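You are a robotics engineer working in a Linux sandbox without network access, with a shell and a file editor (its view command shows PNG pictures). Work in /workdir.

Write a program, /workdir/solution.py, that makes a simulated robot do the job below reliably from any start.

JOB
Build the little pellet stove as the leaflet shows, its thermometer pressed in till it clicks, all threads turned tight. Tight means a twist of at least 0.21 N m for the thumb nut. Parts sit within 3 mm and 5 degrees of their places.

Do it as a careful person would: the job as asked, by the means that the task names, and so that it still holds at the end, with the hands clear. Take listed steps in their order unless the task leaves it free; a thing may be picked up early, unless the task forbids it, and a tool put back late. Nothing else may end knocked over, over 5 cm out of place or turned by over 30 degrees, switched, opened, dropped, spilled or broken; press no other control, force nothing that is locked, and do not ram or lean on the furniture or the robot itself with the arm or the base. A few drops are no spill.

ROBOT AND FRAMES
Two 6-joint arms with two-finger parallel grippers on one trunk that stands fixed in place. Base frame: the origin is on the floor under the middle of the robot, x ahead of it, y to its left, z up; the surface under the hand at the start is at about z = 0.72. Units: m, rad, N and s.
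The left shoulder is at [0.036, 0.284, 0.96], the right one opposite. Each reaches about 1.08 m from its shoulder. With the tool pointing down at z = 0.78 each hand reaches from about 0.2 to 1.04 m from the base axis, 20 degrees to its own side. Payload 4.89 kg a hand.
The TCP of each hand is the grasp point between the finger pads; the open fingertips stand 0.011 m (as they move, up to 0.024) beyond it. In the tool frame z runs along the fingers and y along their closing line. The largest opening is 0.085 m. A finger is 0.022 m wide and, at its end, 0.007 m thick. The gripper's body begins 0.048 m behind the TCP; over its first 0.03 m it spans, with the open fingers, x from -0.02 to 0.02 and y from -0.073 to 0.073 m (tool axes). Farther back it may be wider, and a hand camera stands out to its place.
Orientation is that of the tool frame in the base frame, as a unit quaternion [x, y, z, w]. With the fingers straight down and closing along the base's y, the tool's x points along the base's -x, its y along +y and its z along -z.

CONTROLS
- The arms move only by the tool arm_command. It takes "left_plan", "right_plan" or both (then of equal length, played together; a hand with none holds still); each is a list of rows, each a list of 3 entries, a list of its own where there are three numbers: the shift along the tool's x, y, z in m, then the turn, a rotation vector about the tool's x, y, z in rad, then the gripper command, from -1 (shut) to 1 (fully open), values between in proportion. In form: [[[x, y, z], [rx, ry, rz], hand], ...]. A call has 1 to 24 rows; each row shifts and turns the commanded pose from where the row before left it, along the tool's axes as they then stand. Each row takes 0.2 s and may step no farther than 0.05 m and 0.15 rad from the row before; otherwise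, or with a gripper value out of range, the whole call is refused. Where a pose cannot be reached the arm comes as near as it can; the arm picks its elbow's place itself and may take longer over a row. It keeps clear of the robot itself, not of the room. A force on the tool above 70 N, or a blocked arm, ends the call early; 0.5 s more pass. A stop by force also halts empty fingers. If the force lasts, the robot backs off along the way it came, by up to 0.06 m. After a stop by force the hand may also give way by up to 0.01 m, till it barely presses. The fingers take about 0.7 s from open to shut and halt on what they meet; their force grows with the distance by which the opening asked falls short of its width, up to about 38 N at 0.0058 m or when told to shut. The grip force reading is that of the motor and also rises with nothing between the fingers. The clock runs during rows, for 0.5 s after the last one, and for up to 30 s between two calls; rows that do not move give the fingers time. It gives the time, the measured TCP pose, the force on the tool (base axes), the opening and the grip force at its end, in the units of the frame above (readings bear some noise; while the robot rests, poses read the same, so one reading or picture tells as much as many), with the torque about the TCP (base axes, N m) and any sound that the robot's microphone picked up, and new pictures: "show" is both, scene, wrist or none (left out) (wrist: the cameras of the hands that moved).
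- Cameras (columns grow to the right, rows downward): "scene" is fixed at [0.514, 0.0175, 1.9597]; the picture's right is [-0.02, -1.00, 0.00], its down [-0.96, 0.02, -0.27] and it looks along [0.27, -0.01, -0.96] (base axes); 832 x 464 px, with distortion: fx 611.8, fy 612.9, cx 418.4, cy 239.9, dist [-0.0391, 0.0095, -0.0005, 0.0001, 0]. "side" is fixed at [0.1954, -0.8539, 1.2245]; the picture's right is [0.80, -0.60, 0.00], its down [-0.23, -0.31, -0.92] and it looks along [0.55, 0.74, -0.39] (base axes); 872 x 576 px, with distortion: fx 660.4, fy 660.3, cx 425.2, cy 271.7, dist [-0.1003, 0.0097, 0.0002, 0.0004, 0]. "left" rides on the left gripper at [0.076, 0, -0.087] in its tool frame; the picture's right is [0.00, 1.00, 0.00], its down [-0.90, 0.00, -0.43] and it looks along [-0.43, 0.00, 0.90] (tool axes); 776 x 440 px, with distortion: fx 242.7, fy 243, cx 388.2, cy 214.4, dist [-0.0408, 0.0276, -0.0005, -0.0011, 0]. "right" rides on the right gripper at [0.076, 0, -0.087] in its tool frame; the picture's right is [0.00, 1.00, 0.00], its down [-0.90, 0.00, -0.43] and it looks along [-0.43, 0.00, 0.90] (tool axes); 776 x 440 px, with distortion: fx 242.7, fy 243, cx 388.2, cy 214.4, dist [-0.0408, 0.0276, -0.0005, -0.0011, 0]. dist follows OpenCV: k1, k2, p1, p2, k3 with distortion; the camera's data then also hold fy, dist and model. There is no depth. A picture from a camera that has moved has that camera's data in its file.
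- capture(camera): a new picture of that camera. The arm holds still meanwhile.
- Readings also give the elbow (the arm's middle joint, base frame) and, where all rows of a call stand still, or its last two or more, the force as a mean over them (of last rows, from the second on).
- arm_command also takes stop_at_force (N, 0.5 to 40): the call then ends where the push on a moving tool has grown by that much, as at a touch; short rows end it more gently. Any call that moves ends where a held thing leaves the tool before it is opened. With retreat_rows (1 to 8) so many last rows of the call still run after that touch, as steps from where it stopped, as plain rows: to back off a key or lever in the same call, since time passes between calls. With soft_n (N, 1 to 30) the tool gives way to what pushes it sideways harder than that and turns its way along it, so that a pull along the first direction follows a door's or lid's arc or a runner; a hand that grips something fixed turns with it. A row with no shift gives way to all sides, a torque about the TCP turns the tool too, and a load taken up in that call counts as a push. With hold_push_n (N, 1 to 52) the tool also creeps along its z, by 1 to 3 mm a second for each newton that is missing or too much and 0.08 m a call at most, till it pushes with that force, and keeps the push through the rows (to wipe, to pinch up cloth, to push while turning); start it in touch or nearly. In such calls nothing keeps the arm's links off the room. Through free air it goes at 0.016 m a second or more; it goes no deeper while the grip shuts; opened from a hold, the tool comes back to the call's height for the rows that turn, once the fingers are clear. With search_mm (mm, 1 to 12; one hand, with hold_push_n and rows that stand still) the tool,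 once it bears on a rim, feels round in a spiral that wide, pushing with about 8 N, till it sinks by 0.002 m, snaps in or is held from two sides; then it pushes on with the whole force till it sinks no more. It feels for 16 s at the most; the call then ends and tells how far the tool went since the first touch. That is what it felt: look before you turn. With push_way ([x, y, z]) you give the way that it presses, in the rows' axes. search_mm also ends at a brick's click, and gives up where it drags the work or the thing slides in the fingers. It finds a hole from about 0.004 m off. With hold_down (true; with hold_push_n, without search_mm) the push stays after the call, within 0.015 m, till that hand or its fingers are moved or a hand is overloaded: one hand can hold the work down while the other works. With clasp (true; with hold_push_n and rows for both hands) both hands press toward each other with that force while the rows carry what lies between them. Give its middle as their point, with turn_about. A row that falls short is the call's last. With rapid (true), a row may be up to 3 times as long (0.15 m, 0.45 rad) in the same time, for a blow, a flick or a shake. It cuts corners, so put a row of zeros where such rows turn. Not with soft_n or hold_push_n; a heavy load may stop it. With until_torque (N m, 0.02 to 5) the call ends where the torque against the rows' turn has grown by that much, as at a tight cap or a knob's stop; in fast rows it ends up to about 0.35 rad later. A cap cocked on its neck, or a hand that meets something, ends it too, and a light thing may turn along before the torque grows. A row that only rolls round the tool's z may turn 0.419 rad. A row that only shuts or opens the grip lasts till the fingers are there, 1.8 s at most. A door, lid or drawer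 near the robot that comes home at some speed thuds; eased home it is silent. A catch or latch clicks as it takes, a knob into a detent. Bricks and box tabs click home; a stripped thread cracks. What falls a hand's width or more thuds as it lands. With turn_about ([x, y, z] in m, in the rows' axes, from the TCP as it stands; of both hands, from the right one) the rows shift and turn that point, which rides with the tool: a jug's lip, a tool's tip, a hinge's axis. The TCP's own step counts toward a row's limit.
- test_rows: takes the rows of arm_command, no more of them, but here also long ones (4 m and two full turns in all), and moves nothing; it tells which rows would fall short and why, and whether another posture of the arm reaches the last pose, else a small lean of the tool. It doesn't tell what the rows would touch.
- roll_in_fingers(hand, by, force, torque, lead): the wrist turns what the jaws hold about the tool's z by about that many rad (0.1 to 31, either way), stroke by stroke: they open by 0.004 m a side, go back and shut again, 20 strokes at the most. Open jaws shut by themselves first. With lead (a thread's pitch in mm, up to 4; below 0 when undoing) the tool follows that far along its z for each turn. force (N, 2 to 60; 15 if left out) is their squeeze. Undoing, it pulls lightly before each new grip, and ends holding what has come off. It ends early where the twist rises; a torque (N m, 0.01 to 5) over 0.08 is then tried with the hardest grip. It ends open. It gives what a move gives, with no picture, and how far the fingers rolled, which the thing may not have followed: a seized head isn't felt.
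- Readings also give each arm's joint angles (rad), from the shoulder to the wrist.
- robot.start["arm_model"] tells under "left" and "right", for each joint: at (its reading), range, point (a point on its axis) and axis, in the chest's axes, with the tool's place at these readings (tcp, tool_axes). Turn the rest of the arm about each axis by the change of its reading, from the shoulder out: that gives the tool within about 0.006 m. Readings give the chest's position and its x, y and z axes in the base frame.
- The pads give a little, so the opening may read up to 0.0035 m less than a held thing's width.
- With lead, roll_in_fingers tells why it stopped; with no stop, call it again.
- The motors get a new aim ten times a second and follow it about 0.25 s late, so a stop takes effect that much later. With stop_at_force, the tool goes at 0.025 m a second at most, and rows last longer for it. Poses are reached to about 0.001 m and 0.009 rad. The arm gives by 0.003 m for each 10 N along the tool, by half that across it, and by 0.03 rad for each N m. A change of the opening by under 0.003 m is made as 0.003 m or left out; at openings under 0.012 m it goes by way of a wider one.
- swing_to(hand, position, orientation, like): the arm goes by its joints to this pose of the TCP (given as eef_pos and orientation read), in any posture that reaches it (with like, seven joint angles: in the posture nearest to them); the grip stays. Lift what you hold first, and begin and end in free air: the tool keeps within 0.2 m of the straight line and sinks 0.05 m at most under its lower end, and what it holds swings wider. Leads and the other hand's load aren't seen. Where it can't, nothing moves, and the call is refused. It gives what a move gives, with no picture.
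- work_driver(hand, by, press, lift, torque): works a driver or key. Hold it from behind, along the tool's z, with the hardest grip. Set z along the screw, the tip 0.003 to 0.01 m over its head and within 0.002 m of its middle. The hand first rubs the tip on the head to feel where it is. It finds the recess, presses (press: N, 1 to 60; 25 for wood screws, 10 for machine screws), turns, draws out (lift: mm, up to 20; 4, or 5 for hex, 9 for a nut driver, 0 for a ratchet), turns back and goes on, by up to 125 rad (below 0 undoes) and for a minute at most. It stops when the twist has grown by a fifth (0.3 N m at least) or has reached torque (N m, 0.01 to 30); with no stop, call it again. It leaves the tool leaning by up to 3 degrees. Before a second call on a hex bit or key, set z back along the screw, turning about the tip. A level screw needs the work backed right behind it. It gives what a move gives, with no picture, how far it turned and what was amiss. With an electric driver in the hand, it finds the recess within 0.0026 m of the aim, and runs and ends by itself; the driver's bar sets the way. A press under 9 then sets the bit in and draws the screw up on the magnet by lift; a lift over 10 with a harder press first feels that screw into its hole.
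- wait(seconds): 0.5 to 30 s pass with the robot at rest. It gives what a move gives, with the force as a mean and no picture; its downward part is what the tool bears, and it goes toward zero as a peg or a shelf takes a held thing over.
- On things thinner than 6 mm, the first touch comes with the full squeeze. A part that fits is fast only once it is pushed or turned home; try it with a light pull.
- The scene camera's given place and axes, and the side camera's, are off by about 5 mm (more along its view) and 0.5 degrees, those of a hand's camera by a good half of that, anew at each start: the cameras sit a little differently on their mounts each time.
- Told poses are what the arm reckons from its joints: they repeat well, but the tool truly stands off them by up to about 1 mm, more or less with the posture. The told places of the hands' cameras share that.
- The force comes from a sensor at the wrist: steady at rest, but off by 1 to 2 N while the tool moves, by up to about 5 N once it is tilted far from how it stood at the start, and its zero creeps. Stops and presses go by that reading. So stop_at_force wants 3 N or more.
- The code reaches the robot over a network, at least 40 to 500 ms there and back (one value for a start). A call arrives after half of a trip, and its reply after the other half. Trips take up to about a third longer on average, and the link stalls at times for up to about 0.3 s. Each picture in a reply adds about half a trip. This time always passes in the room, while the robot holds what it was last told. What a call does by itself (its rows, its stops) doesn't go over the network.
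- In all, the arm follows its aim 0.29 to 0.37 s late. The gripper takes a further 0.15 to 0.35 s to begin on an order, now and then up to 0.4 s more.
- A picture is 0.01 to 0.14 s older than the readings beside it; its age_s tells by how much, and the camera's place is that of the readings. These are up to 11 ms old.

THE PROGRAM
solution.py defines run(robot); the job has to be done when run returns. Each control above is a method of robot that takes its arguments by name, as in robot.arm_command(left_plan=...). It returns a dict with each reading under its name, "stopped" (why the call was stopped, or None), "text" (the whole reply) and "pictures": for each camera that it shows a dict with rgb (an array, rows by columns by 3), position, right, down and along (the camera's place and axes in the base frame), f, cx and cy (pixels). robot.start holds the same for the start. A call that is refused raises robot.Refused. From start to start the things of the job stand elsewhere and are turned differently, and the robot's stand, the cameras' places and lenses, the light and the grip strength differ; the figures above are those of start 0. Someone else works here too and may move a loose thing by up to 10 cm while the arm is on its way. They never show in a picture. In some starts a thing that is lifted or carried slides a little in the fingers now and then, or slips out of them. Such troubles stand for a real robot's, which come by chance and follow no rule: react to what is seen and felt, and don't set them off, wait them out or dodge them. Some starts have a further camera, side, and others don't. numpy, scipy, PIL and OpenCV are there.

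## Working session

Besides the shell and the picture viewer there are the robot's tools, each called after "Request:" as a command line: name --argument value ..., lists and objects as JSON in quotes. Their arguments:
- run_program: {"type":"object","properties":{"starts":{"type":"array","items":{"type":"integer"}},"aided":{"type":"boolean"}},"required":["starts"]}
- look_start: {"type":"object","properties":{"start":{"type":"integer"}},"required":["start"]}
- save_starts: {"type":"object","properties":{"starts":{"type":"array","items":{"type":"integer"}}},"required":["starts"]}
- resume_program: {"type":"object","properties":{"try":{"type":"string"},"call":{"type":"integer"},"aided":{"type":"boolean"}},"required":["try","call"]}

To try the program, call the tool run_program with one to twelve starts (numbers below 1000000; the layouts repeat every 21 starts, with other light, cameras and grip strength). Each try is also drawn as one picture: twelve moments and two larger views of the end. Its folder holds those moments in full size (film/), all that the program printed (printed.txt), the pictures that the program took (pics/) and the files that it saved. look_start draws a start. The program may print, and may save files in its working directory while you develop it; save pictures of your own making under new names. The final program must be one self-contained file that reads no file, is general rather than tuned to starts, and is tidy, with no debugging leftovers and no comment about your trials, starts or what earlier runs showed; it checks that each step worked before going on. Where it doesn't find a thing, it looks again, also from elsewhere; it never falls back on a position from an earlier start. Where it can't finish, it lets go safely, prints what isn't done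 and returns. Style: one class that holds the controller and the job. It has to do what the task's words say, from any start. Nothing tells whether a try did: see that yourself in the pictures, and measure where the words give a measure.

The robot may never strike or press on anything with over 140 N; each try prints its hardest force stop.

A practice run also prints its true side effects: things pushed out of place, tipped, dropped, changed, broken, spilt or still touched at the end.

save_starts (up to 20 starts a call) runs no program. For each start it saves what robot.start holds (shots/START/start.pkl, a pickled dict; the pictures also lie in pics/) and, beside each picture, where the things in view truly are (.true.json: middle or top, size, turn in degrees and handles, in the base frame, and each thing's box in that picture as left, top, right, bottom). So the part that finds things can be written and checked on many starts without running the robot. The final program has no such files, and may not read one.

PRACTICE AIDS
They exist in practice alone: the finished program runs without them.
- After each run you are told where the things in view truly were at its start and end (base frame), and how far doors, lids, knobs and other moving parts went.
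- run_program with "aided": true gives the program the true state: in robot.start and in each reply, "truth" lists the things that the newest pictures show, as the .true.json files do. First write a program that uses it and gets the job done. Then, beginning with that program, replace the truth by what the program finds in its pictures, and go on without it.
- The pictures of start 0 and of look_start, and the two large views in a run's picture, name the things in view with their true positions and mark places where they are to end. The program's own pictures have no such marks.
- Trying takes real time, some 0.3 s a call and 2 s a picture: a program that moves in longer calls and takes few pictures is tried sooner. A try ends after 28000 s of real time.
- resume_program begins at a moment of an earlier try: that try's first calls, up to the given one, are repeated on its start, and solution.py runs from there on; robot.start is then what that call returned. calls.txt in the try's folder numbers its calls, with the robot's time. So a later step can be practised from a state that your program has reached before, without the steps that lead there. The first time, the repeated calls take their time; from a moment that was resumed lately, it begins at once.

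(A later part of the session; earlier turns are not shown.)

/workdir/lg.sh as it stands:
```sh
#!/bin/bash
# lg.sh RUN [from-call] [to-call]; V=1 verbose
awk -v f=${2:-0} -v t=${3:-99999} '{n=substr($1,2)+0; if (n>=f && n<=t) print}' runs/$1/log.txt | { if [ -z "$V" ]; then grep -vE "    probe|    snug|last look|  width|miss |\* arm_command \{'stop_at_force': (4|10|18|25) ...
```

Request:
run_program --starts '[252,253,255,257,258,259,260,261,262,264,267,271]' --aided true

```text
start 252: the program ran to its end; ended at 1907 s after 637 calls; force stops 1, the hardest at 70 N; side effects: none; picture: runs/044_start252/film.png
truly, at the start (base frame, m): fire brick middle [0.817, -0.173, 0.731], turned -90.0 degrees; fire brick middle [0.819, -0.257, 0.731], turned -96.0 degrees; fire brick middle [0.817, -0.333, 0.731], turned -90.0 degrees; fire brick middle [0.775, -0.4, 0.731], turned -91.0 degrees; flame guard middle [0.965, -0.328, 0.752], turned -98.0 degrees; stove front middle [1.017, -0.336, 0.775], turned -98.0 degrees; fire grate middle [0.871, -0.491, 0.738], turned 14.0 degrees; stove hood middle [1.024, 0.36, 0.786], turned -91.0 degrees; chimney pipe middle [0.774, 0.281, 0.77], turned -75.0 degrees; rain cowl middle [0.687, 0.485, 0.742], turned -160.0 degrees; pellet hopper middle [0.639, 0.254, 0.748], turned -155.0 degrees; hopper lid middle [0.595, 0.08, 0.734], turned -39.0 degrees; thumb nut middle [0.691, -0.022, 0.727], turned 91.0 degrees; thumb nut middle [0.817, 0.477, 0.727], turned -96.0 degrees; stove thermometer middle [0.603, 0.377, 0.738], turned 145.0 degrees; thermometer block middle [0.757, 0.2, 0.736], turned -90.0 degrees
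truly, at the end (base frame, m): fire brick middle [0.815, -0.045, 0.761], turned -90.0 degrees; fire brick middle [0.816, 0.108, 0.761], turned 90.0 degrees; fire brick middle [0.815, 0.058, 0.761], turned -90.0 degrees; fire brick middle [0.816, 0.006, 0.761], turned -91.0 degrees; flame guard middle [0.912, 0.032, 0.776], turned -90.0 degrees; stove front middle [0.703, 0.032, 0.8], turned -90.0 degrees; fire grate middle [0.953, 0.031, 0.768], turned 90.0 degrees; stove hood middle [0.857, 0.032, 0.816], turned -90.0 degrees; chimney pipe middle [0.762, 0.032, 0.9], turned -92.0 degrees; rain cowl middle [0.761, 0.031, 0.962], turned -72.0 degrees; pellet hopper middle [0.954, 0.032, 0.866], turned -20.0 degrees; hopper lid middle [0.955, 0.031, 0.902], turned -38.0 degrees; thumb nut middle [0.853, 0.171, 0.812], turned -41.0 degrees; thumb nut middle [0.852, -0.109, 0.812], turned 132.0 degrees; stove thermometer middle [0.825, -0.014, 0.852], turned -88.0 degrees
the brick slipped out of the fingers; trying again
the grate slipped out of the fingers; trying again
The stove is built.

start 253: the program ran to its end; ended at 2160 s after 710 calls; force stops 0; side effects: none; picture: runs/044_start253/film.png
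truly, at the start (base frame, m): fire brick middle [0.858, -0.071, 0.731], turned -93.0 degrees; fire brick middle [0.845, -0.159, 0.731], turned -94.0 degrees; fire brick middle [0.867, -0.233, 0.731], turned -90.0 degrees; fire brick middle [0.841, -0.321, 0.731], turned -95.0 degrees; flame guard middle [0.994, -0.19, 0.752], turned -95.0 degrees; stove front middle [1.046, -0.194, 0.775], turned -95.0 degrees; fire grate middle [0.893, -0.414, 0.738], turned 5.0 degrees; stove hood middle [1.122, 0.48, 0.786], turned 83.0 degrees; chimney pipe middle [0.769, 0.387, 0.77], turned -158.0 degrees; rain cowl middle [0.883, 0.413, 0.742], turned 147.0 degrees; pellet hopper middle [0.825, 0.526, 0.748], turned -151.0 degrees; hopper lid middle [0.724, 0.23, 0.734], turned -21.0 degrees; thumb nut middle [0.722, 0.07, 0.727], turned -136.0 degrees; thumb nut middle [0.824, 0.64, 0.727], turned -163.0 degrees; stove thermometer middle [0.63, 0.458, 0.738], turned 139.0 degrees; thermometer block middle [0.807, 0.3, 0.736], turned -90.0 degrees
truly, at the end (base frame, m): fire brick middle [0.876, 0.207, 0.761], turned -105.0 degrees; fire brick middle [0.863, 0.159, 0.761], turned 75.0 degrees; fire brick middle [0.85, 0.11, 0.761], turned -105.0 degrees; fire brick middle [0.837, 0.059, 0.761], turned -105.0 degrees; flame guard middle [0.95, 0.108, 0.776], turned -105.0 degrees; stove front middle [0.747, 0.162, 0.8], turned -105.0 degrees; fire grate middle [0.988, 0.097, 0.768], turned 75.0 degrees; stove hood middle [0.896, 0.122, 0.816], turned -105.0 degrees; chimney pipe middle [0.806, 0.147, 0.9], turned 173.0 degrees; rain cowl middle [0.805, 0.147, 0.961], turned 116.0 degrees; pellet hopper middle [0.99, 0.097, 0.866], turned 178.0 degrees; hopper lid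 middle [0.99, 0.097, 0.902], turned -35.0 degrees; thumb nut middle [0.929, 0.259, 0.812], turned -170.0 degrees; thumb nut middle [0.856, -0.012, 0.813], turned 131.0 degrees; stove thermometer middle [0.853, 0.086, 0.853], turned -103.0 degrees
the front does not sit right; trying again
The stove is built.

start 255: the program ran to its end; ended at 2021 s after 739 calls; force stops 0; side effects: none; picture: runs/044_start255/film.png
truly, at the start (base frame, m): fire brick middle [0.763, -0.167, 0.731], turned 88.0 degrees; fire brick middle [0.747, -0.254, 0.731], turned 89.0 degrees; fire brick middle [0.802, -0.34, 0.731], turned -88.0 degrees; fire brick middle [0.765, -0.41, 0.731], turned -91.0 degrees; flame guard middle [0.948, -0.278, 0.752], turned -102.0 degrees; stove front middle [1.0, -0.289, 0.775], turned -102.0 degrees; fire grate middle [0.946, -0.474, 0.738], turned -28.0 degrees; stove hood middle [1.081, 0.408, 0.786], turned 138.0 degrees; chimney pipe middle [0.547, 0.454, 0.77], turned -174.0 degrees; rain cowl middle [0.768, 0.465, 0.742], turned -161.0 degrees; pellet hopper middle [0.806, 0.325, 0.748], turned -20.0 degrees; hopper lid middle [0.6, 0.274, 0.734], turned -18.0 degrees; thumb nut middle [0.691, 0.412, 0.727], turned -47.0 degrees; thumb nut middle [0.664, 0.507, 0.727], turned 138.0 degrees; stove thermometer middle [0.644, 0.192, 0.738], turned -66.0 degrees; thermometer block middle [0.757, 0.2, 0.736], turned -90.0 degrees
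truly, at the end (base frame, m): fire brick middle [0.811, 0.107, 0.761], turned 90.0 degrees; fire brick middle [0.81, -0.047, 0.761], turned 90.0 degrees; fire brick middle [0.811, 0.057, 0.761], turned -90.0 degrees; fire brick middle [0.81, 0.005, 0.761], turned -90.0 degrees; flame guard middle [0.907, 0.03, 0.776], turned -90.0 degrees; stove front middle [0.697, 0.029, 0.8], turned -90.0 degrees; fire grate middle [0.948, 0.031, 0.768], turned 90.0 degrees; stove hood middle [0.852, 0.03, 0.816], turned -90.0 degrees; chimney pipe middle [0.758, 0.03, 0.9], turned 111.0 degrees; rain cowl middle [0.758, 0.03, 0.961], turned 154.0 degrees; pellet hopper middle [0.949, 0.032, 0.866], turned 116.0 degrees; hopper lid middle [0.948, 0.032, 0.902], turned 118.0 degrees; thumb nut middle [0.848, 0.17, 0.812], turned -125.0 degrees; thumb nut middle [0.848, -0.11, 0.812], turned 153.0 degrees; stove thermometer middle [0.821, -0.016, 0.852], turned -83.0 degrees
the base does not show where it should be; trying again
The stove is built.

start 257: the program ran to its end; ended at 2014 s after 663 calls; force stops 0; side effects: none; picture: runs/044_start257/film.png
truly, at the start (base frame, m): fire brick middle [0.74, -0.07, 0.731], turned -89.0 degrees; fire brick middle [0.757, -0.145, 0.731], turned 90.0 degrees; fire brick middle [0.765, -0.237, 0.731], turned -97.0 degrees; fire brick middle [0.651, -0.35, 0.731], turned 66.0 degrees; flame guard middle [0.934, -0.233, 0.752], turned -87.0 degrees; stove front middle [0.986, -0.23, 0.775], turned -87.0 degrees; fire grate middle [0.815, -0.359, 0.738], turned 100.0 degrees; stove hood middle [0.915, 0.448, 0.786], turned 2.0 degrees; chimney pipe middle [0.594, 0.285, 0.77], turned -159.0 degrees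; rain cowl middle [0.657, 0.497, 0.742], turned -42.0 degrees; pellet hopper middle [0.567, 0.564, 0.748], turned 89.0 degrees; hopper lid middle [0.696, 0.382, 0.734], turned -91.0 degrees; thumb nut middle [0.634, 0.383, 0.727], turned -169.0 degrees; thumb nut middle [0.95, 0.648, 0.727], turned -150.0 degrees; stove thermometer middle [0.621, 0.214, 0.738], turned 51.0 degrees; thermometer block middle [0.707, 0.3, 0.736], turned -90.0 degrees
truly, at the end (base frame, m): fire brick middle [0.784, 0.158, 0.761], turned -90.0 degrees; fire brick middle [0.784, 0.208, 0.761], turned 90.0 degrees; fire brick middle [0.784, 0.054, 0.761], turned -90.0 degrees; fire brick middle [0.784, 0.106, 0.761], turned 90.0 degrees; flame guard middle [0.881, 0.13, 0.776], turned -90.0 degrees; stove front middle [0.671, 0.131, 0.8], turned -90.0 degrees; fire grate middle [0.922, 0.132, 0.768], turned 90.0 degrees; stove hood middle [0.826, 0.132, 0.816], turned -90.0 degrees; chimney pipe middle [0.732, 0.132, 0.9], turned -174.0 degrees; rain cowl middle [0.732, 0.131, 0.961], turned -72.0 degrees; pellet hopper middle [0.923, 0.132, 0.866], turned 44.0 degrees; hopper lid middle [0.923, 0.132, 0.902], turned -121.0 degrees; thumb nut middle [0.822, 0.271, 0.812], turned 159.0 degrees; thumb nut middle [0.821, -0.009, 0.812], turned 102.0 degrees; stove thermometer middle [0.794, 0.086, 0.852], turned -89.0 degrees
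the brick slipped out of the fingers; trying again
The stove is built.

start 258: the program ran to its end; ended at 1926 s after 709 calls; force stops 0; side effects: none; picture: runs/044_start258/film.png
truly, at the start (base frame, m): fire brick middle [0.845, -0.172, 0.731], turned -92.0 degrees; fire brick middle [0.819, -0.269, 0.731], turned -87.0 degrees; fire brick middle [0.637, -0.07, 0.731], turned -179.0 degrees; fire brick middle [0.812, -0.396, 0.731], turned -86.0 degrees; flame guard middle [0.957, -0.33, 0.752], turned -78.0 degrees; stove front middle [1.008, -0.319, 0.775], turned -78.0 degrees; fire grate middle [0.763, -0.544, 0.738], turned -23.0 degrees; stove hood middle [1.056, 0.39, 0.786], turned 170.0 degrees; chimney pipe middle [0.564, 0.207, 0.77], turned -43.0 degrees; rain cowl middle [0.718, 0.455, 0.742], turned 58.0 degrees; pellet hopper middle [0.629, 0.549, 0.748], turned -90.0 degrees; hopper lid middle [0.72, 0.273, 0.734], turned 74.0 degrees; thumb nut middle [0.723, 0.347, 0.727], turned -60.0 degrees; thumb nut middle [0.968, 0.585, 0.727], turned 93.0 degrees; stove thermometer middle [0.664, 0.116, 0.738], turned 155.0 degrees; thermometer block middle [0.757, 0.2, 0.736], turned -90.0 degrees
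truly, at the end (base frame, m): fire brick middle [0.828, 0.015, 0.761], turned -91.0 degrees; fire brick middle [0.828, 0.067, 0.761], turned 89.0 degrees; fire brick middle [0.829, 0.117, 0.761], turned -91.0 degrees; fire brick middle [0.827, -0.036, 0.761], turned -91.0 degrees; flame guard middle [0.925, 0.039, 0.776], turned 89.0 degrees; stove front middle [0.715, 0.042, 0.8], turned -91.0 degrees; fire grate middle [0.965, 0.038, 0.768], turned 89.0 degrees; stove hood middle [0.869, 0.039, 0.816], turned -91.0 degrees; chimney pipe middle [0.776, 0.041, 0.9], turned -44.0 degrees; rain cowl middle [0.776, 0.042, 0.962], turned 103.0 degrees; pellet hopper middle [0.967, 0.038, 0.866], turned 100.0 degrees; hopper lid middle [0.968, 0.038, 0.902], turned 58.0 degrees; thumb nut middle [0.867, 0.18, 0.812], turned -161.0 degrees; thumb nut middle [0.864, -0.1, 0.813], turned 8.0 degrees; stove thermometer middle [0.837, -0.006, 0.853], turned -86.0 degrees
the grate slipped out of the fingers; trying again
The stove is built.

start 259: the program ran to its end; ended at 1744 s after 592 calls; force stops 0; side effects: none; picture: runs/044_start259/film.png
truly, at the start (base frame, m): fire brick middle [0.767, -0.223, 0.731], turned -90.0 degrees; fire brick middle [0.735, -0.302, 0.731], turned 87.0 degrees; fire brick middle [0.767, -0.393, 0.731], turned -92.0 degrees; fire brick middle [0.792, -0.464, 0.731], turned -88.0 degrees; flame guard middle [0.91, -0.282, 0.752], turned -108.0 degrees; stove front middle [0.96, -0.298, 0.775], turned -108.0 degrees; fire grate middle [0.711, -0.563, 0.738], turned -156.0 degrees; stove hood middle [1.023, 0.37, 0.786], turned -80.0 degrees; chimney pipe middle [0.743, 0.251, 0.77], turned 67.0 degrees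; rain cowl middle [0.636, 0.419, 0.742], turned 60.0 degrees; pellet hopper middle [0.596, -0.025, 0.748], turned -5.0 degrees; hopper lid middle [0.58, 0.201, 0.734], turned 178.0 degrees; thumb nut middle [0.609, -0.154, 0.727], turned -3.0 degrees; thumb nut middle [0.607, 0.292, 0.727], turned -119.0 degrees; stove thermometer middle [0.636, 0.085, 0.738], turned 163.0 degrees; thermometer block middle [0.707, 0.15, 0.736], turned -90.0 degrees
truly, at the end (base frame, m): fire brick middle [0.788, 0.057, 0.761], turned -93.0 degrees; fire brick middle [0.78, -0.096, 0.761], turned 87.0 degrees; fire brick middle [0.786, 0.007, 0.761], turned -93.0 degrees; fire brick middle [0.782, -0.045, 0.761], turned -93.0 degrees; flame guard middle [0.881, -0.024, 0.776], turned 87.0 degrees; stove front middle [0.671, -0.015, 0.8], turned -93.0 degrees; fire grate middle [0.921, -0.027, 0.768], turned -93.0 degrees; stove hood middle [0.824, -0.021, 0.816], turned -92.0 degrees; chimney pipe middle [0.731, -0.017, 0.9], turned 49.0 degrees; rain cowl middle [0.731, -0.017, 0.961], turned 133.0 degrees; pellet hopper middle [0.921, -0.026, 0.866], turned -7.0 degrees; hopper lid middle [0.922, -0.026, 0.902], turned 161.0 degrees; thumb nut middle [0.815, -0.161, 0.812], turned -4.0 degrees; thumb nut middle [0.827, 0.119, 0.812], turned 176.0 degrees; stove thermometer middle [0.791, -0.066, 0.852], turned -93.0 degrees
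The stove is built.

start 260: the program ran to its end; ended at 2108 s after 741 calls; force stops 0; side effects: none; picture: runs/044_start260/film.png
truly, at the start (base frame, m): fire brick middle [0.881, -0.073, 0.731], turned -90.0 degrees; fire brick middle [0.864, -0.179, 0.731], turned -79.0 degrees; fire brick middle [0.876, -0.321, 0.731], turned 95.0 degrees; fire brick middle [0.665, -0.206, 0.731], turned 10.0 degrees; flame guard middle [1.003, -0.251, 0.752], turned -91.0 degrees; stove front middle [1.056, -0.253, 0.775], turned -91.0 degrees; fire grate middle [0.831, -0.457, 0.738], turned -71.0 degrees; stove hood middle [1.02, 0.464, 0.786], turned -87.0 degrees; chimney pipe middle [0.701, 0.498, 0.77], turned -4.0 degrees; rain cowl middle [0.697, 0.632, 0.742], turned -117.0 degrees; pellet hopper middle [0.815, 0.422, 0.748], turned -100.0 degrees; hopper lid middle [0.699, 0.284, 0.734], turned 111.0 degrees; thumb nut middle [0.75, 0.564, 0.727], turned 99.0 degrees; thumb nut middle [0.82, 0.529, 0.727], turned -163.0 degrees; stove thermometer middle [0.719, 0.382, 0.738], turned -98.0 degrees; thermometer block middle [0.807, 0.3, 0.736], turned -90.0 degrees
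truly, at the end (base frame, m): fire brick middle [0.853, 0.101, 0.761], turned -105.0 degrees; fire brick middle [0.84, 0.051, 0.761], turned -105.0 degrees; fire brick middle [0.867, 0.15, 0.761], turned 75.0 degrees; fire brick middle [0.88, 0.199, 0.761], turned 75.0 degrees; flame guard middle [0.954, 0.1, 0.776], turned -105.0 degrees; stove front middle [0.752, 0.154, 0.8], turned -105.0 degrees; fire grate middle [0.992, 0.089, 0.768], turned 75.0 degrees; stove hood middle [0.899, 0.115, 0.816], turned -105.0 degrees; chimney pipe middle [0.809, 0.138, 0.9], turned -33.0 degrees; rain cowl middle [0.81, 0.138, 0.961], turned 153.0 degrees; pellet hopper middle [0.993, 0.09, 0.866], turned -129.0 degrees; hopper lid middle [0.992, 0.09, 0.902], turned -117.0 degrees; thumb nut middle [0.86, -0.02, 0.812], turned 87.0 degrees; thumb nut middle [0.932, 0.251, 0.812], turned 111.0 degrees; stove thermometer middle [0.857, 0.078, 0.852], turned -105.0 degrees
The stove is built.

start 261: the program ran to its end; ended at 1604 s after 563 calls; force stops 0; side effects: none; picture: runs/044_start261/film.png
truly, at the start (base frame, m): fire brick middle [0.767, -0.173, 0.731], turned -90.0 degrees; fire brick middle [0.78, -0.259, 0.731], turned -93.0 degrees; fire brick middle [0.749, -0.341, 0.731], turned -93.0 degrees; fire brick middle [0.767, -0.413, 0.731], turned -90.0 degrees; flame guard middle [0.921, -0.301, 0.752], turned -72.0 degrees; stove front middle [0.971, -0.284, 0.775], turned -72.0 degrees; fire grate middle [0.887, -0.521, 0.738], turned 90.0 degrees; stove hood middle [0.923, 0.361, 0.786], turned -87.0 degrees; chimney pipe middle [0.965, 0.578, 0.77], turned 159.0 degrees; rain cowl middle [0.71, 0.484, 0.742], turned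 133.0 degrees; pellet hopper middle [0.6, 0.258, 0.748], turned 86.0 degrees; hopper lid middle [0.545, 0.426, 0.734], turned -73.0 degrees; thumb nut middle [0.648, 0.104, 0.727], turned -118.0 degrees; thumb nut middle [0.678, 0.562, 0.727], turned 176.0 degrees; stove thermometer middle [0.625, 0.381, 0.738], turned 51.0 degrees; thermometer block middle [0.707, 0.2, 0.736], turned -90.0 degrees
truly, at the end (base frame, m): fire brick middle [0.768, 0.121, 0.761], turned -90.0 degrees; fire brick middle [0.767, -0.033, 0.761], turned -90.0 degrees; fire brick middle [0.767, 0.071, 0.761], turned -90.0 degrees; fire brick middle [0.767, 0.019, 0.761], turned -90.0 degrees; flame guard middle [0.864, 0.043, 0.776], turned -90.0 degrees; stove front middle [0.653, 0.045, 0.8], turned -90.0 degrees; fire grate middle [0.904, 0.043, 0.768], turned -90.0 degrees; stove hood middle [0.808, 0.043, 0.816], turned -90.0 degrees; chimney pipe middle [0.714, 0.044, 0.9], turned 68.0 degrees; rain cowl middle [0.714, 0.044, 0.962], turned 72.0 degrees; pellet hopper middle [0.905, 0.043, 0.866], turned 71.0 degrees; hopper lid middle [0.906, 0.042, 0.902], turned -104.0 degrees; thumb nut middle [0.804, 0.184, 0.812], turned -176.0 degrees; thumb nut middle [0.804, -0.096, 0.812], turned 73.0 degrees; stove thermometer middle [0.776, -0.002, 0.852], turned -86.0 degrees
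The stove is built.

start 262: the program ran to its end; ended at 516 s after 182 calls; force stops 0; side effects: none; picture: runs/044_start262/film.png
truly, at the start (base frame, m): fire brick middle [0.803, -0.233, 0.731], turned -89.0 degrees; fire brick middle [0.667, -0.444, 0.731], turned -172.0 degrees; fire brick middle [0.812, -0.311, 0.731], turned -87.0 degrees; fire brick middle [0.821, -0.42, 0.731], turned -88.0 degrees; flame guard middle [0.977, -0.255, 0.752], turned -107.0 degrees; stove front middle [1.028, -0.27, 0.775], turned -107.0 degrees; fire grate middle [0.799, -0.536, 0.738], turned -40.0 degrees; stove hood middle [1.043, 0.384, 0.786], turned -95.0 degrees; chimney pipe middle [0.715, 0.525, 0.77], turned 16.0 degrees; rain cowl middle [0.822, 0.575, 0.742], turned -70.0 degrees; pellet hopper middle [0.596, 0.082, 0.748], turned 57.0 degrees; hopper lid middle [0.782, 0.316, 0.734], turned 110.0 degrees; thumb nut middle [0.592, 0.249, 0.727], turned -134.0 degrees; thumb nut middle [0.809, 0.501, 0.727], turned -154.0 degrees; stove thermometer middle [0.666, -0.021, 0.738], turned -7.0 degrees; thermometer block middle [0.757, 0.2, 0.736], turned -90.0 degrees
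truly, at the end (base frame, m): fire brick middle [0.824, 0.095, 0.761], turned 90.0 degrees; fire brick middle [0.825, 0.045, 0.761], turned -90.0 degrees; fire brick middle [0.828, -0.094, 0.774], turned -75.0 degrees; fire brick middle [0.825, -0.055, 0.761], turned -90.0 degrees; flame guard middle [0.977, -0.255, 0.752], turned -107.0 degrees; stove front middle [1.027, -0.27, 0.775], turned -107.0 degrees; fire grate middle [0.799, -0.536, 0.738], turned -40.0 degrees; stove hood middle [1.043, 0.384, 0.786], turned -95.0 degrees; chimney pipe middle [0.715, 0.525, 0.77], turned 16.0 degrees; rain cowl middle [0.822, 0.575, 0.742], turned -70.0 degrees; pellet hopper middle [0.596, 0.082, 0.748], turned 57.0 degrees; hopper lid middle [0.782, 0.316, 0.734], turned 110.0 degrees; thumb nut middle [0.592, 0.249, 0.727], turned -134.0 degrees; thumb nut middle [0.809, 0.501, 0.727], turned -154.0 degrees; stove thermometer middle [0.666, -0.021, 0.738], turned -7.0 degrees
the brick slipped out of the fingers; trying again
the brick is out of reach; trying again
the brick is out of reach; trying again
the brick is out of reach; trying again
the brick is out of reach; trying again
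the brick is out of reach; trying again
the brick is out of reach; trying again
Stopped because the brick is out of reach. Not done: brick, guard, grate, hood, nut, nut, thermometer, front, hopper, lid, chimney, cowl.

start 264: the program ran to its end; ended at 1501 s after 540 calls; force stops 0; side effects: none; picture: runs/044_start264/film.png
truly, at the start (base frame, m): fire brick middle [0.361, -0.714, 0.731], turned -144.0 degrees; fire brick middle [0.39, -0.471, 0.731], turned -48.0 degrees; fire brick middle [0.225, -0.734, 0.731], turned -119.0 degrees; fire brick middle [0.085, -0.774, 0.731], turned 53.0 degrees; flame guard middle [0.394, -0.918, 0.752], turned -140.0 degrees; stove front middle [0.427, -0.958, 0.775], turned -140.0 degrees; fire grate middle [0.288, -0.93, 0.738], turned 44.0 degrees; stove hood middle [0.863, -0.419, 0.786], turned -134.0 degrees; chimney pipe middle [0.939, -0.197, 0.77], turned 51.0 degrees; rain cowl middle [0.821, -0.127, 0.742], turned -164.0 degrees; pellet hopper middle [0.635, -0.107, 0.748], turned 137.0 degrees; hopper lid middle [0.756, -0.207, 0.734], turned 117.0 degrees; thumb nut middle [0.618, -0.233, 0.727], turned -176.0 degrees; thumb nut middle [1.051, -0.341, 0.727], turned 144.0 degrees; stove thermometer middle [0.579, -0.318, 0.738], turned -43.0 degrees; slotted block middle [0.415, -0.944, 0.732], turned -140.0 degrees
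truly, at the end (base frame, m): fire brick middle [0.568, -0.559, 0.761], turned -135.0 degrees; fire brick middle [0.496, -0.633, 0.761], turned -135.0 degrees; fire brick middle [0.605, -0.524, 0.761], turned -135.0 degrees; fire brick middle [0.533, -0.596, 0.761], turned 45.0 degrees; flame guard middle [0.618, -0.647, 0.776], turned 45.0 degrees; stove front middle [0.47, -0.498, 0.8], turned -135.0 degrees; fire grate middle [0.646, -0.675, 0.768], turned -135.0 degrees; stove hood middle [0.579, -0.608, 0.816], turned -135.0 degrees; chimney pipe middle [0.513, -0.542, 0.9], turned 5.0 degrees; rain cowl middle [0.512, -0.543, 0.962], turned 151.0 degrees; pellet hopper middle [0.647, -0.677, 0.866], turned 92.0 degrees; hopper lid middle [0.647, -0.677, 0.902], turned 87.0 degrees; thumb nut middle [0.675, -0.506, 0.812], turned 116.0 degrees; thumb nut middle [0.477, -0.704, 0.812], turned 98.0 degrees; stove thermometer middle [0.524, -0.619, 0.853], turned -133.0 degrees; thermometer block middle [0.606, -0.394, 0.736], turned -135.0 degrees
The stove is built.

start 267: the program ran to its end; ended at 2142 s after 490 calls; force stops 0; side effects: none; picture: runs/044_start267/film.png
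truly, at the start (base frame, m): fire brick middle [0.83, -0.075, 0.731], turned -96.0 degrees; fire brick middle [0.834, -0.161, 0.731], turned -87.0 degrees; fire brick middle [0.867, -0.233, 0.731], turned -90.0 degrees; fire brick middle [0.672, -0.336, 0.731], turned 17.0 degrees; flame guard middle [1.018, -0.194, 0.752], turned -71.0 degrees; stove front middle [1.068, -0.177, 0.775], turned -71.0 degrees; fire grate middle [0.877, -0.358, 0.738], turned 19.0 degrees; stove hood middle [1.132, 0.51, 0.786], turned -177.0 degrees; chimney pipe middle [0.848, 0.519, 0.77], turned 108.0 degrees; rain cowl middle [0.663, 0.561, 0.742], turned 118.0 degrees; pellet hopper middle [0.613, 0.326, 0.748], turned 71.0 degrees; hopper lid middle [0.736, 0.388, 0.734], turned -118.0 degrees; thumb nut middle [0.697, 0.172, 0.727], turned -67.0 degrees; thumb nut middle [0.885, 0.618, 0.727], turned 54.0 degrees; stove thermometer middle [0.904, 0.387, 0.738], turned -107.0 degrees; thermometer block middle [0.807, 0.3, 0.736], turned -90.0 degrees
truly, at the end (base frame, m): fire brick middle [0.83, -0.075, 0.731], turned -96.0 degrees; fire brick middle [0.834, -0.161, 0.731], turned -87.0 degrees; fire brick middle [0.867, -0.233, 0.731], turned -90.0 degrees; fire brick middle [0.672, -0.336, 0.731], turned 17.0 degrees; flame guard middle [1.018, -0.194, 0.752], turned -71.0 degrees; stove front middle [1.068, -0.177, 0.775], turned -71.0 degrees; fire grate middle [0.877, -0.358, 0.738], turned 19.0 degrees; stove hood middle [1.132, 0.51, 0.786], turned -177.0 degrees; chimney pipe middle [0.848, 0.519, 0.77], turned 108.0 degrees; rain cowl middle [0.663, 0.561, 0.742], turned 118.0 degrees; pellet hopper middle [0.613, 0.326, 0.748], turned 71.0 degrees; hopper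 lid middle [0.736, 0.388, 0.734], turned -118.0 degrees; thumb nut middle [0.697, 0.172, 0.727], turned -67.0 degrees; thumb nut middle [0.885, 0.618, 0.727], turned 54.0 degrees; stove thermometer middle [0.904, 0.387, 0.738], turned -107.0 degrees
the base is nowhere to be seen; trying again
the base is nowhere to be seen; trying again
the base is nowhere to be seen; trying again
the base is nowhere to be seen; trying again
the base is nowhere to be seen; trying again
the base is nowhere to be seen; trying again
the base is nowhere to be seen; trying again
Stopped because the base is nowhere to be seen. Not done: brick, brick, brick, brick, guard, grate, hood, nut, nut, thermometer, front, hopper, lid, chimney, cowl.

start 271: the program ran to its end; ended at 1914 s after 676 calls; force stops 0; side effects: none; picture: runs/044_start271/film.png
truly, at the start (base frame, m): fire brick middle [0.644, 0.043, 0.731], turned 174.0 degrees; fire brick middle [0.741, -0.143, 0.731], turned -87.0 degrees; fire brick middle [0.785, -0.23, 0.731], turned -91.0 degrees; fire brick middle [0.784, -0.307, 0.731], turned -95.0 degrees; flame guard middle [0.974, -0.235, 0.752], turned -82.0 degrees; stove front middle [1.026, -0.227, 0.775], turned -82.0 degrees; fire grate middle [0.829, -0.426, 0.738], turned -139.0 degrees; stove hood middle [1.043, 0.496, 0.786], turned 97.0 degrees; chimney pipe middle [0.625, 0.514, 0.77], turned 12.0 degrees; rain cowl middle [0.819, 0.404, 0.742], turned -49.0 degrees; pellet hopper middle [0.72, 0.422, 0.748], turned -90.0 degrees; hopper lid middle [0.663, 0.244, 0.734], turned 11.0 degrees; thumb nut middle [0.708, 0.359, 0.727], turned -112.0 degrees; thumb nut middle [0.824, 0.609, 0.727], turned 28.0 degrees; stove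 thermometer middle [0.803, 0.54, 0.738], turned 123.0 degrees; thermometer block middle [0.757, 0.3, 0.736], turned -90.0 degrees
truly, at the end (base frame, m): fire brick middle [0.816, 0.145, 0.761], turned -96.0 degrees; fire brick middle [0.82, 0.195, 0.761], turned -96.0 degrees; fire brick middle [0.805, 0.042, 0.761], turned -96.0 degrees; fire brick middle [0.81, 0.094, 0.761], turned -96.0 degrees; flame guard middle [0.909, 0.11, 0.776], turned -96.0 degrees; stove front middle [0.7, 0.13, 0.8], turned -96.0 degrees; fire grate middle [0.951, 0.106, 0.768], turned 85.0 degrees; stove hood middle [0.854, 0.114, 0.816], turned -96.0 degrees; chimney pipe middle [0.761, 0.123, 0.9], turned -9.0 degrees; rain cowl middle [0.761, 0.122, 0.962], turned -69.0 degrees; pellet hopper middle [0.951, 0.104, 0.866], turned 39.0 degrees; hopper lid middle [0.952, 0.104, 0.902], turned -9.0 degrees; thumb nut middle [0.864, 0.254, 0.812], turned 133.0 degrees; thumb nut middle [0.836, -0.024, 0.813], turned -24.0 degrees; stove thermometer middle [0.818, 0.071, 0.853], turned -90.0 degrees
The stove is built.
```

```bash
cd /workdir; for r in runs/044*; do echo $r $(grep -h 'tilts' $r/log.txt) $(grep -h '  sway' $r/log.txt | sed -e 's/  sway//' -e 's/err \[[^]]*\]//' -e 's/yaw.*//' -e 's/\[\s*\(-\?[0-9]*\.[0-9]\)[^]]*\]/\1/' | tr -s ' ' | tr '\n' ';'); done; W=200 ./lg.sh 044_start267 0 75
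```

```text
runs/044_start252 [635] tilts [('chimney pipe', 1), ('rain cowl', 1)] [333] 0.97 4.1 tilt 5 ;[349] 0.96 -0.4 tilt 0 ;
runs/044_start253 [708] tilts [('flame guard', 2), ('stove front', 3)] [353] 0.86 -4.0 tilt 6 ;[375] 0.88 -1.5 tilt 3 ;[397] 0.94 -1.6 tilt 2 ;
runs/044_start255 [737] tilts [('flame guard', 2), ('stove front', 3)] [409] 0.94 -4.4 tilt 6 ;[432] 0.95 -4.6 tilt 6 ;[454] 0.98 -1.8 tilt 2 ;
runs/044_start257 [661] tilts [('stove front', 3)] [293] 0.96 4.9 tilt 6 ;[308] 0.97 -0.1 tilt 0 ;
runs/044_start258 [707] tilts [('stove front', 2)] [390] 0.96 -0.2 tilt 0 ;
runs/044_start259 [590] tilts [('stove front', 3)] [307] 0.97 4.9 tilt 6 ;[322] 0.98 -0.2 tilt 0 ;
runs/044_start260 [739] tilts [('stove front', 1)] [383] 0.96 4.5 tilt 6 ;[398] 0.96 4.4 tilt 6 ;[413] 0.97 -0.4 tilt 0 ;
runs/044_start261 [561] tilts [('stove front', 3)] [290] 0.97 -0.3 tilt 0 ;
runs/044_start262
runs/044_start264 [538] tilts [('stove front', 1)] [275] 0.98 -0.2 tilt 0 ;
runs/044_start267
runs/044_start271 [674] tilts [('stove front', 3)] [360] 0.96 4.9 tilt 6 ;[375] 0.97 -0.1 tilt 0 ;
[3]   find base 0.22 of [0.22 0.17 0.16 0.15 0.16 0.11] (425.5 458.3 720.0 | 91.56) 
[3] search base
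[5]   glance 0.07/0/[736. 144. 778.] 0.06/0/[743. 168. 778.] 0.05/0/[734.  84. 778.] 0.05/0/[700. 156. 778.]
[7]   overview 0.22/0/[427. 456. 778.] 0.17/0/[391. 455. 778.] 0.16/0/[420. 285. 778.] 0.16/0/[423. 580. 778.] 0.13/0/[419.  63. 778.] 0.01/0/[596.  33. 778.]
[9]   glance 0.06/0/[569. 458. 778.] 0.05/0/[562. 548. 778.] 0.05/0/[549. 423. 778.] 0.05/0/[573. 600. 778.]
[11]   glance 0.38/0/[923. 125. 778.] 0.17/0/[882. 155. 778.] 0.16/0/[948. 130. 778.] 0.14/0/[924. 114. 778.]
[17]   inspect 0.29/0/19 0.28/0/19 0.16/0/19 0.16/0/19 0.15/0/19 0.14/0/19 0.14/0/19 0.12/0/19 0.02/0/19
[17]   inspected base 0.29 (929.2 126.5 720.0 | 0.09) 
[20]   glance 0.05/0/[ 667. -351.  778.] 0.05/0/[ 706. -338.  778.] 0.04/0/[ 691. -301.  778.] 0.04/0/[ 718. -319.  778.]
[23]   glance 0.09/0/[663. 221. 778.] 0.09/0/[663. 196. 778.] 0.08/0/[663. 166. 778.] 0.08/0/[663. 129. 778.]
[25]   glance 0.10/0/[386. 182. 778.] 0.10/0/[324. 181. 778.] 0.09/0/[385. 128. 778.] 0.08/0/[385. -15. 778.]
[28]   glance 0.09/0/[880. -62. 778.] 0.08/0/[974. -88. 778.] 0.07/0/[843. -78. 778.] 0.07/0/[ 903. -309.  778.]
[31]   glance 0.42/0/[927. 128. 778.] 0.40/0/[927. 129. 778.] 0.37/0/[924. 128. 778.] 0.19/0/[857. 128. 778.]
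[37]   inspect 0.28/0/19 0.28/0/19 0.28/0/19 0.28/0/19 0.28/0/19 0.17/0/19 0.15/0/19 0.14/0/19 0.01/0/19
[37]   inspected base 0.28 (929.9 126.7 720.0 | 0.07) 
[40]   glance 0.10/0/[ 390. -246.  778.] 0.09/0/[ 391. -212.  778.] 0.09/0/[ 361. -200.  778.] 0.08/0/[ 361. -157.  778.]
[43]   glance 0.11/0/[384. 294. 778.] 0.10/0/[354. 306. 778.] 0.09/0/[354. 352. 778.] 0.08/0/[302. 346. 778.]
[46]   glance 0.06/0/[ 666. -363.  778.] 0.05/0/[ 636. -413.  778.] 0.04/0/[ 713. -368.  778.] 0.04/0/[ 723. -331.  778.]
[49]   glance 0.05/0/[604. 650. 778.] 0.04/0/[559. 609. 778.] 0.03/0/[712. 651. 778.] 0.03/0/[642. 651. 778.]
[52]   glance 0.08/0/[ 934. -337.  778.] 0.07/0/[ 847. -339.  778.] 0.07/0/[ 822. -414.  778.] 0.06/0/[ 880. -337.  778.]
[55]   glance 0.05/0/[900. 648. 778.] 0.04/0/[870. 365. 778.] 0.04/0/[883. 645. 778.] 0.04/0/[944. 657. 778.]
[58]   glance 0.05/0/[ 230. -368.  778.] 0.05/0/[ 230. -324.  778.] 0.01/0/[601.  30. 778.]
[61]   glance 0.04/0/[475. 590. 778.] 0.04/0/[460. 520. 778.] 0.04/0/[457. 660. 778.] 0.03/0/[455. 649. 778.]
[61] SETBACK the base is nowhere to be seen
[61] == checkpoint setback t 270.9 real 492
[64]   find base 0.24 of [0.23 0.24 0.13 0.13 0.13 0.13] (378.9 458.6 720.0 | 90.33) 
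[64] search base
[66]   glance 0.08/0/[732. 151. 778.] 0.06/0/[738. 178. 778.] 0.06/0/[688. 173. 778.] 0.04/0/[731.  72. 778.]
[68]   overview 0.23/0/[377. 457. 778.] 0.22/0/[428. 456. 778.] 0.18/0/[415. 456. 778.] 0.15/0/[423. 580. 778.] 0.13/0/[419.  62. 778.] 0.01/0/[598.  33. 778.]
[70]   glance 0.15/0/[249. 481. 778.] 0.08/0/[266. 493. 778.] 0.08/0/[285. 606. 778.] 0.07/0/[336. 435. 778.]
[72]   glance 0.40/0/[923. 126. 778.] 0.17/0/[927. 131. 778.] 0.16/0/[924. 126. 778.] 0.16/0/[948. 130. 778.]
```

```bash
cd /workdir; W=200 ./lg.sh 044_start262 140 190; sed -n 1,60p src/e_find.py; sed -n 100,224p src/e_find.py
```

```text
[140]   lowered F [ 0.4 -4.2 -2.7] M [0.08 0.02 0.07] [0.203 1.318 9.703]
[141]   hold 0.95* (-0.3 -0.2 0.0 | 0.00 0.02 0.03) 0.95 (-0.3 -0.2 0.1 | 0.00 0.04 0.03) 0.95 (-0.3 -0.2 0.1 | 0.00 0.17 0.04) F [ 0.3 -4.3 -3. ]
[141]   before release [0.471 1.09  9.671] 0.1
[146]   parent base 0.67 (-0.1 0.0 0.0 | -0.02)
[146]   seat brick 0.6 0.74 [ 0.294 -0.074 -0.361] 2.9 err [ 0.1 -1.9 -0.4] yaw -90.0
[146] == checkpoint step 2 brick t 333.3 real 491
[146] take brick right lean 0 skew 0 width 0.05 open 0.08
[148]   find brick 0.83 of [0.83] (812.1 -312.1 720.0 | 3.13) err [ 0.1 -1.1  0. ] yaw -87.0
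[154]    * arm_command {} stopped in row 14 (right hand): the held thing left the tool
[154] SETBACK the brick slipped out of the fingers
[154] == checkpoint setback t 355.3 real 512
[155] search brick
[157]   glance 0.51/0/[812.  37. 786.] 0.44/90/[ 832. -105.  745.] 0.40/90/[803. -46. 789.] 0.40/90/[797. -47. 800.]
[165]   inspect 0.52/9/28 0.38/8/25 0.38/3/28 0.28/0/54 0.28/0/54 0.27/0/54 0.25/90/54 0.25/90/54 0.25/90/0 0.21/25/54
[165]   inspected brick 0.28 (808.2 35.9 775.0 | 0.36) err [-16.8  -9.1  25. ] tilt 0 yaw -90.0
[168]   glance 0.40/25/[828.  88. 796.] 0.39/0/[828.  47. 786.] 0.38/0/[812.  89. 786.] 0.38/90/[ 824. -102.  745.]
[174]   inspect 0.77/1/27 0.77/1/27 0.74/2/27 0.38/42/34 0.33/0/54 0.33/0/54 0.31/0/54 0.24/0/54 0.19/25/54 0.18/90/43
[174]   inspected brick 0.38 (814.3 87.2 772.1 | 0.56 -64.53 -167.90) tilt 42 err [-9.8 -0.4 19.2] yaw 90.0
[174] SETBACK the brick is out of reach
[174] == checkpoint setback t 421.2 real 624
[175] SETBACK the brick is out of reach
[175] == checkpoint setback t 439.8 real 646
[176] SETBACK the brick is out of reach
[176] == checkpoint setback t 451.6 real 666
[177] SETBACK the brick is out of reach
[177] == checkpoint setback t 463.6 real 686
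[178] SETBACK the brick is out of reach
[178] == checkpoint setback t 475.7 real 707
[179] SETBACK the brick is out of reach
[179] == checkpoint setback t 487.8 real 732
[180] SETBACK the brick is out of reach
[180] == checkpoint setback t 500.2 real 753
    def hands_for(self, point):
        return sorted(SIDES, key=lambda hand: bearing(hand, point)[1] - 0.1 * (hand == self.hand))

    def look_at(self, point, reach, hands=None, roll=0.0):
        """Brings a hand's camera to this distance from the point and takes a picture; None if no hand can."""
        hands = hands or self.hands_for(point)
        for lean, hand, turn in product(np.radians(np.arange(0, 61, 15)), hands, (0, 0.5, -0.5)):
            heading = bearing(hand, point)[0] + 0.15 * SIDES[hand] + turn
            pose = frame(turn=Z * heading) @ frame(turn=Y * -lean) @ frame(turn=Z * roll) @ DOWN
            pose[:3, 3] = point - pose[:3, :3] @ (LENS + reach * np.array([-0.17, 0, 0.985]))
            if self.clearance(hand, [pose], WIDEST) > 0.025:
                self.use(hand)
                self.opening[hand] = WIDEST
                self.travel(pose)
                return self.look()
        return None

    def look_across(self, tool):
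        """A picture of what lies under this pose of the tool with the hand turned well aside, if there is room for that."""
        for lift, roll in product((0.02, 0.06, 0.11), (1.4, 0.9)):
            poses = [shifted(tool @ frame(turn=Z * roll * side), Z * lift) for side in (1, -1)]
            poses = [pose for pose in poses if self.clearance(self.hand, [pose], self.opening[self.hand]) > 0.015]
            if poses:
                self.travel(min(poses, key=lambda pose: posture(self.hand, pose).strain))
                return [self.look()]
        return []

    def rate(self, thing, views, pose, freely=False):
        """Fits a loose thing to the views from this pose on, at its height and tilt or else freely.

        Gives the pose and how surely the thing is there (0 to 1).
        """
        spins = thing.name in ROUND and lean_of(pose) < 0.3
        sways = thing.name in PLATE_PLACES and not has_fallen(pose)
        slack, pivot, others = (0.01, 0.01, 0.0003, 0, 0.05 * sways, 0 if spins else 0.06), None, self.scenery(thing)
        if freely:
            slack, pivot = (0.008, 0.008, 0.008, 0.15, 0.15, 0 if spins else 0.1), frame(middle_of(thing.shape, pose))
        elif has_fallen(pose):
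            slack, pivot = (0.01, 0.01, 0.0003, 0, 0, 0 if spins else 0.15), frame(middle_of(thing.shape, pose))
        found, share = fit(views, thing.shape, pose, slack, others, (14, 8) * freely + (10, 5, 2.5, 1.5)[freely:], pivot=pivot)
        shown = max(visible_edges(view, thing.shape, found, others).part for view in views)
        sureness = share * colour_match(views, thing.shape, found, others) * min(1.0, shown / 0.35)
        if thing.name == 'thermometer' and views[-1].mount is not self.mounts['scene'] and not has_fallen(pose):
            found = read_needle(views[-1], found)
        return found if freely else shifted(found, Z * (pose[2, 3] - found[2, 3])), sureness

    def is_vacant(self, thing, pose):
        """Whether no other known thing is where this one would be. Only what stands on the table needs the room above."""
        if thing.name == 'nut' and self.done and size(self.misfit(STEPS[len(self.done)], pose)[0][:2]) < 0.003:
            return True
        if tilt_of(pose) > 0.1 or not on_table(thing.shape, pose):
            middle = middle_of(thing.shape, pose)
            core = middle + np.multiply.outer((0.3, 0.6), carry(pose, thing.shape.points[::3]) - middle).reshape(-1, 3)
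            return all(np.mean(distance(shape, carry(inverse(place), core)) < -0.001) < 0.25
                       for shape, place in self.scenery(thing) + self.room())
        own = footprint(thing.shape, [pose], 0)
        others = [footprint(shape, [place], 0) for shape, place in self.scenery(thing) if on_table(shape, place)]
        return all(overlap(own, other) < 0.3 * min(cv2.contourArea(own), cv2.contourArea(other)) for other in others)

    def proposals(self, thing, view, rest, area, half, swing=np.pi):
    def sightings(self, thing, view, area, half, heaped=True):
        """Where a lost thing may lie in an area of the view, any way up, also on other things: (pose, sureness), best first."""
        ground = relief(self.scenery(thing), 0.005)
        grid = carry(area, [(x, y, 0) for x in np.linspace(-1, 1, 41) * half[0] for y in np.linspace(-1, 1, 41) * half[1]])
        levels, counts = np.unique(np.rint((ground(grid) - TABLE) / 0.011) * 0.011, return_counts=True)
        falls, heaped = self.falls_of(thing), heaped and self.home is not None
        poses = [thing.taken_at] + [self.seat_of(step) for step in STEPS[len(self.done):][:1] if step.name == thing.name]
        for rest in falls:
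            poses += islice(self.proposals(thing, view, rest, area, half), 2 if len(falls) > 1 else 5)
        for level, rest in product([levels[k] for k in np.argsort(-counts)[:5] if levels[k] and counts[k] > 25 and heaped], falls[:3]):
            poses += islice((pose for pose in self.proposals(thing, view, rest, shifted(area, Z * level), half)
                             if np.mean(abs(ground(carry(pose, thing.shape.points)) - TABLE - level) < 0.012) > 0.25), 2)
        rated = (self.rate(thing, [view], pose) for pose in poses)
        return sorted((r for r in rated if self.is_vacant(thing, r[0])), key=lambda r: -r[1])

    def inspect(self, thing, spot, again=True):
        """Looks closely round a spot, and from three sides at what looks like the thing. Gives its pose and the sureness.

        If it showed clearly at first and then no more, it may have been moved, and is looked for once again.
        """
        reach = 0.16 + 0.7 * size(thing.shape.high - thing.shape.low)
        view = self.look_at(spot, max(0.25, reach))
        seen = view and self.sightings(thing, view, flat(*spot[:2]), (0.15, 0.15))
        LOG('  glance', *['%.2f/%d/%s' % (s, np.degrees(tilt_of(p)), (middle_of(thing.shape, p) * 1e3).round()) for p, s in (seen or [])[:4]]) #D
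        if not seen or seen[0][1] < 0.22:
            return None, 0.0
        middle = middle_of(thing.shape, seen[0][0])
        aims = (middle + np.append(0.3 * reach * direction(bearing(self.hand, middle)[0] + turn), 0) for turn in (1.3, -1.3, np.pi))
        views = list(filter(None, (self.look_at(aim, 0.8 * reach) for aim in aims))) or [view]
        seen = seen[:3] + self.sightings(thing, views[-1], flat(*middle[:2]), (0.04, 0.04))[:6]
        rated = [self.rate(thing, views, pose) for pose, _ in seen]
        likeliest = surest(rated)[0]
        ground = flat(*middle_of(thing.shape, likeliest)[:2], yaw_of(likeliest), lowest(thing.shape, likeliest))
        for rest, turn in product(self.falls_of(thing), np.arange(12) * np.pi / 6):
            if thing.name in ROUND and lean_of(rest) > 0.3:
                rated.append(self.rate(thing, views, ground @ frame(turn=Z * turn) @ rest))
        best = max(sureness for _, sureness in rated)
        for pose, _ in sorted(rated, key=lambda r: -r[1])[:6] if thing.name in STAGES and self.home is not None else ():
            askew, sureness = self.rate(thing, views, pose, freely=True)
            if lowest(thing.shape, askew) > TABLE - 0.003 and sureness > best + 0.09 * on_table(thing.shape, askew):
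                rated.append((askew, sureness))
        LOG('  inspect', *['%.2f/%d/%d' % (s, np.degrees(tilt_of(p)), (lowest(thing.shape, p) - TABLE) * 1e3) for p, s in sorted(rated, key=lambda r: -r[1])[:10]]) #D
        pose, sureness = surest(r for r in rated if self.is_vacant(thing, r[0]))
        LOG('  inspected', thing.name, round(sureness, 2), POSE(pose), 'tilt', None if pose is None else round(np.degrees(tilt_of(pose))), TRUE(thing.name, pose)) #D
        return self.inspect(thing, middle, False) if again and sureness < 0.38 and seen[0][1] > 0.5 else (pose, sureness)

    def search(self, thing):
        """Looks for a thing where it last was, then all over the table from above, then with the hands' cameras."""
        LOG('search', thing.name) #D
        area, half = (flat(*self.middle[:2]), (0.6, 0.6)) if self.table is None else (self.table, TABLE_HALF)
        thing.known, last = False, np.append(middle_of(thing.shape, thing.pose)[:2], TABLE + 0.02)

        def spots():
            yield last
            view = self.overview()
            seen = self.sightings(thing, view, area, half, heaped=False)
            LOG('  overview', *['%.2f/%d/%s' % (s, np.degrees(tilt_of(p)), (middle_of(thing.shape, p) * 1e3).round()) for p, s in seen[:6]]) #D
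            yield from (middle_of(thing.shape, pose) for pose, sureness in seen if sureness > 0.2)
            grid = carry(area, [(x, y, 0.02) for x in (-0.28, -0.03, 0.22) for y in np.linspace(-0.48, 0.48, 5)])
            yield from sorted(grid, key=lambda spot: size(spot - last))

        visited, pose, sureness = [], None, 0.0
        for spot in spots():
            if all(size(spot - other) > 0.06 for other in visited):
                visited.append(spot)
                pose, sureness = surest([(pose, sureness), self.inspect(thing, spot)])
                if sureness > 0.38:
                    break
        if sureness < (0.38 if self.home is None else 0.28):
            raise RuntimeError(f'the {thing.name} is nowhere to be seen')
        thing.pose, thing.known = pose, True

    def add(self, name, pose=None):
        known, pose = pose is not None, flat(*self.middle[:2]) if pose is None else pose
        thing = Record(name=name, shape=SHAPES[name], known=known, pose=pose, taken_at=pose)
        self.things.append(thing)
        return thing

    def find_table(self, view):
        """Fits the table's outline round the base, and picks resting places for the hands that keep off the wall."""
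        self.table, share = fit([view], TOP, ground_of(self.base.pose), (0.01, 0.01, 0, 0, 0, 0.01), self.scenery())
        LOG('table', POSE(inverse(self.base.pose) @ self.table), round(share, 2)) #D
        for hand in SIDES:
            poses = (self.rest_pose(hand, heading * SIDES[hand]) for heading in np.arange(-0.3, -1.2, -0.15))
            self.rests[hand] = next((p for p in poses if self.clearance(hand, [p], WIDEST) > 0.035), self.rests[hand])

    def survey(self):
        """Finds the base, the table and all the parts."""
        self.things = []
        for hand in SIDES:
            self.use(hand)
            self.rest()
        view = self.overview()
        self.base = self.add('base')
        if not self.find(self.base, view, flat(*self.middle[:2]), (0.6, 0.6)):
            self.search(self.base)
        self.find_table(view)
        for hand in SIDES:
            self.hand = hand
            self.note(self.reply)
            self.rest()
        seen = self.base.pose
        self.find_base()
        view.mount.fix = inverse(view.told) @ self.base.pose @ inverse(seen) @ camera_pose(view)
        fit([view], self.base.shape, self.base.pose, np.zeros(6), reaches=(3, 2, 1.5), calibrate=True)
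        self.find_table(view)
        view = self.overview()
        missing = []
        for name in ('hood', 'full rack', *['brick'] * 4, 'grate', 'hopper', 'nut', 'nut', 'stand', 'lid', 'thermometer',
                     'cowl', 'chimney'):
            if not self.find(self.add(name), view, self.table, TABLE_HALF):
                missing.append(self.things[-1])
        for thing in missing:
            thing.pose = next(self.proposals(thing, view, np.eye(4), self.table, TABLE_HALF), thing.pose)
            self.search(thing)
        rack = self.named('full rack')[0]
        rack.name, rack.shape = 'rack', SHAPES['rack']
        for name, place in PLATE_PLACES.items():
            self.add(name, rack.pose @ place)
        self.calibrate()
        self.home, self.places = self.base.pose, (self.base.pose,) * 2

    def named(self, name):
        return [thing for thing in self.things if thing.name == name]
```

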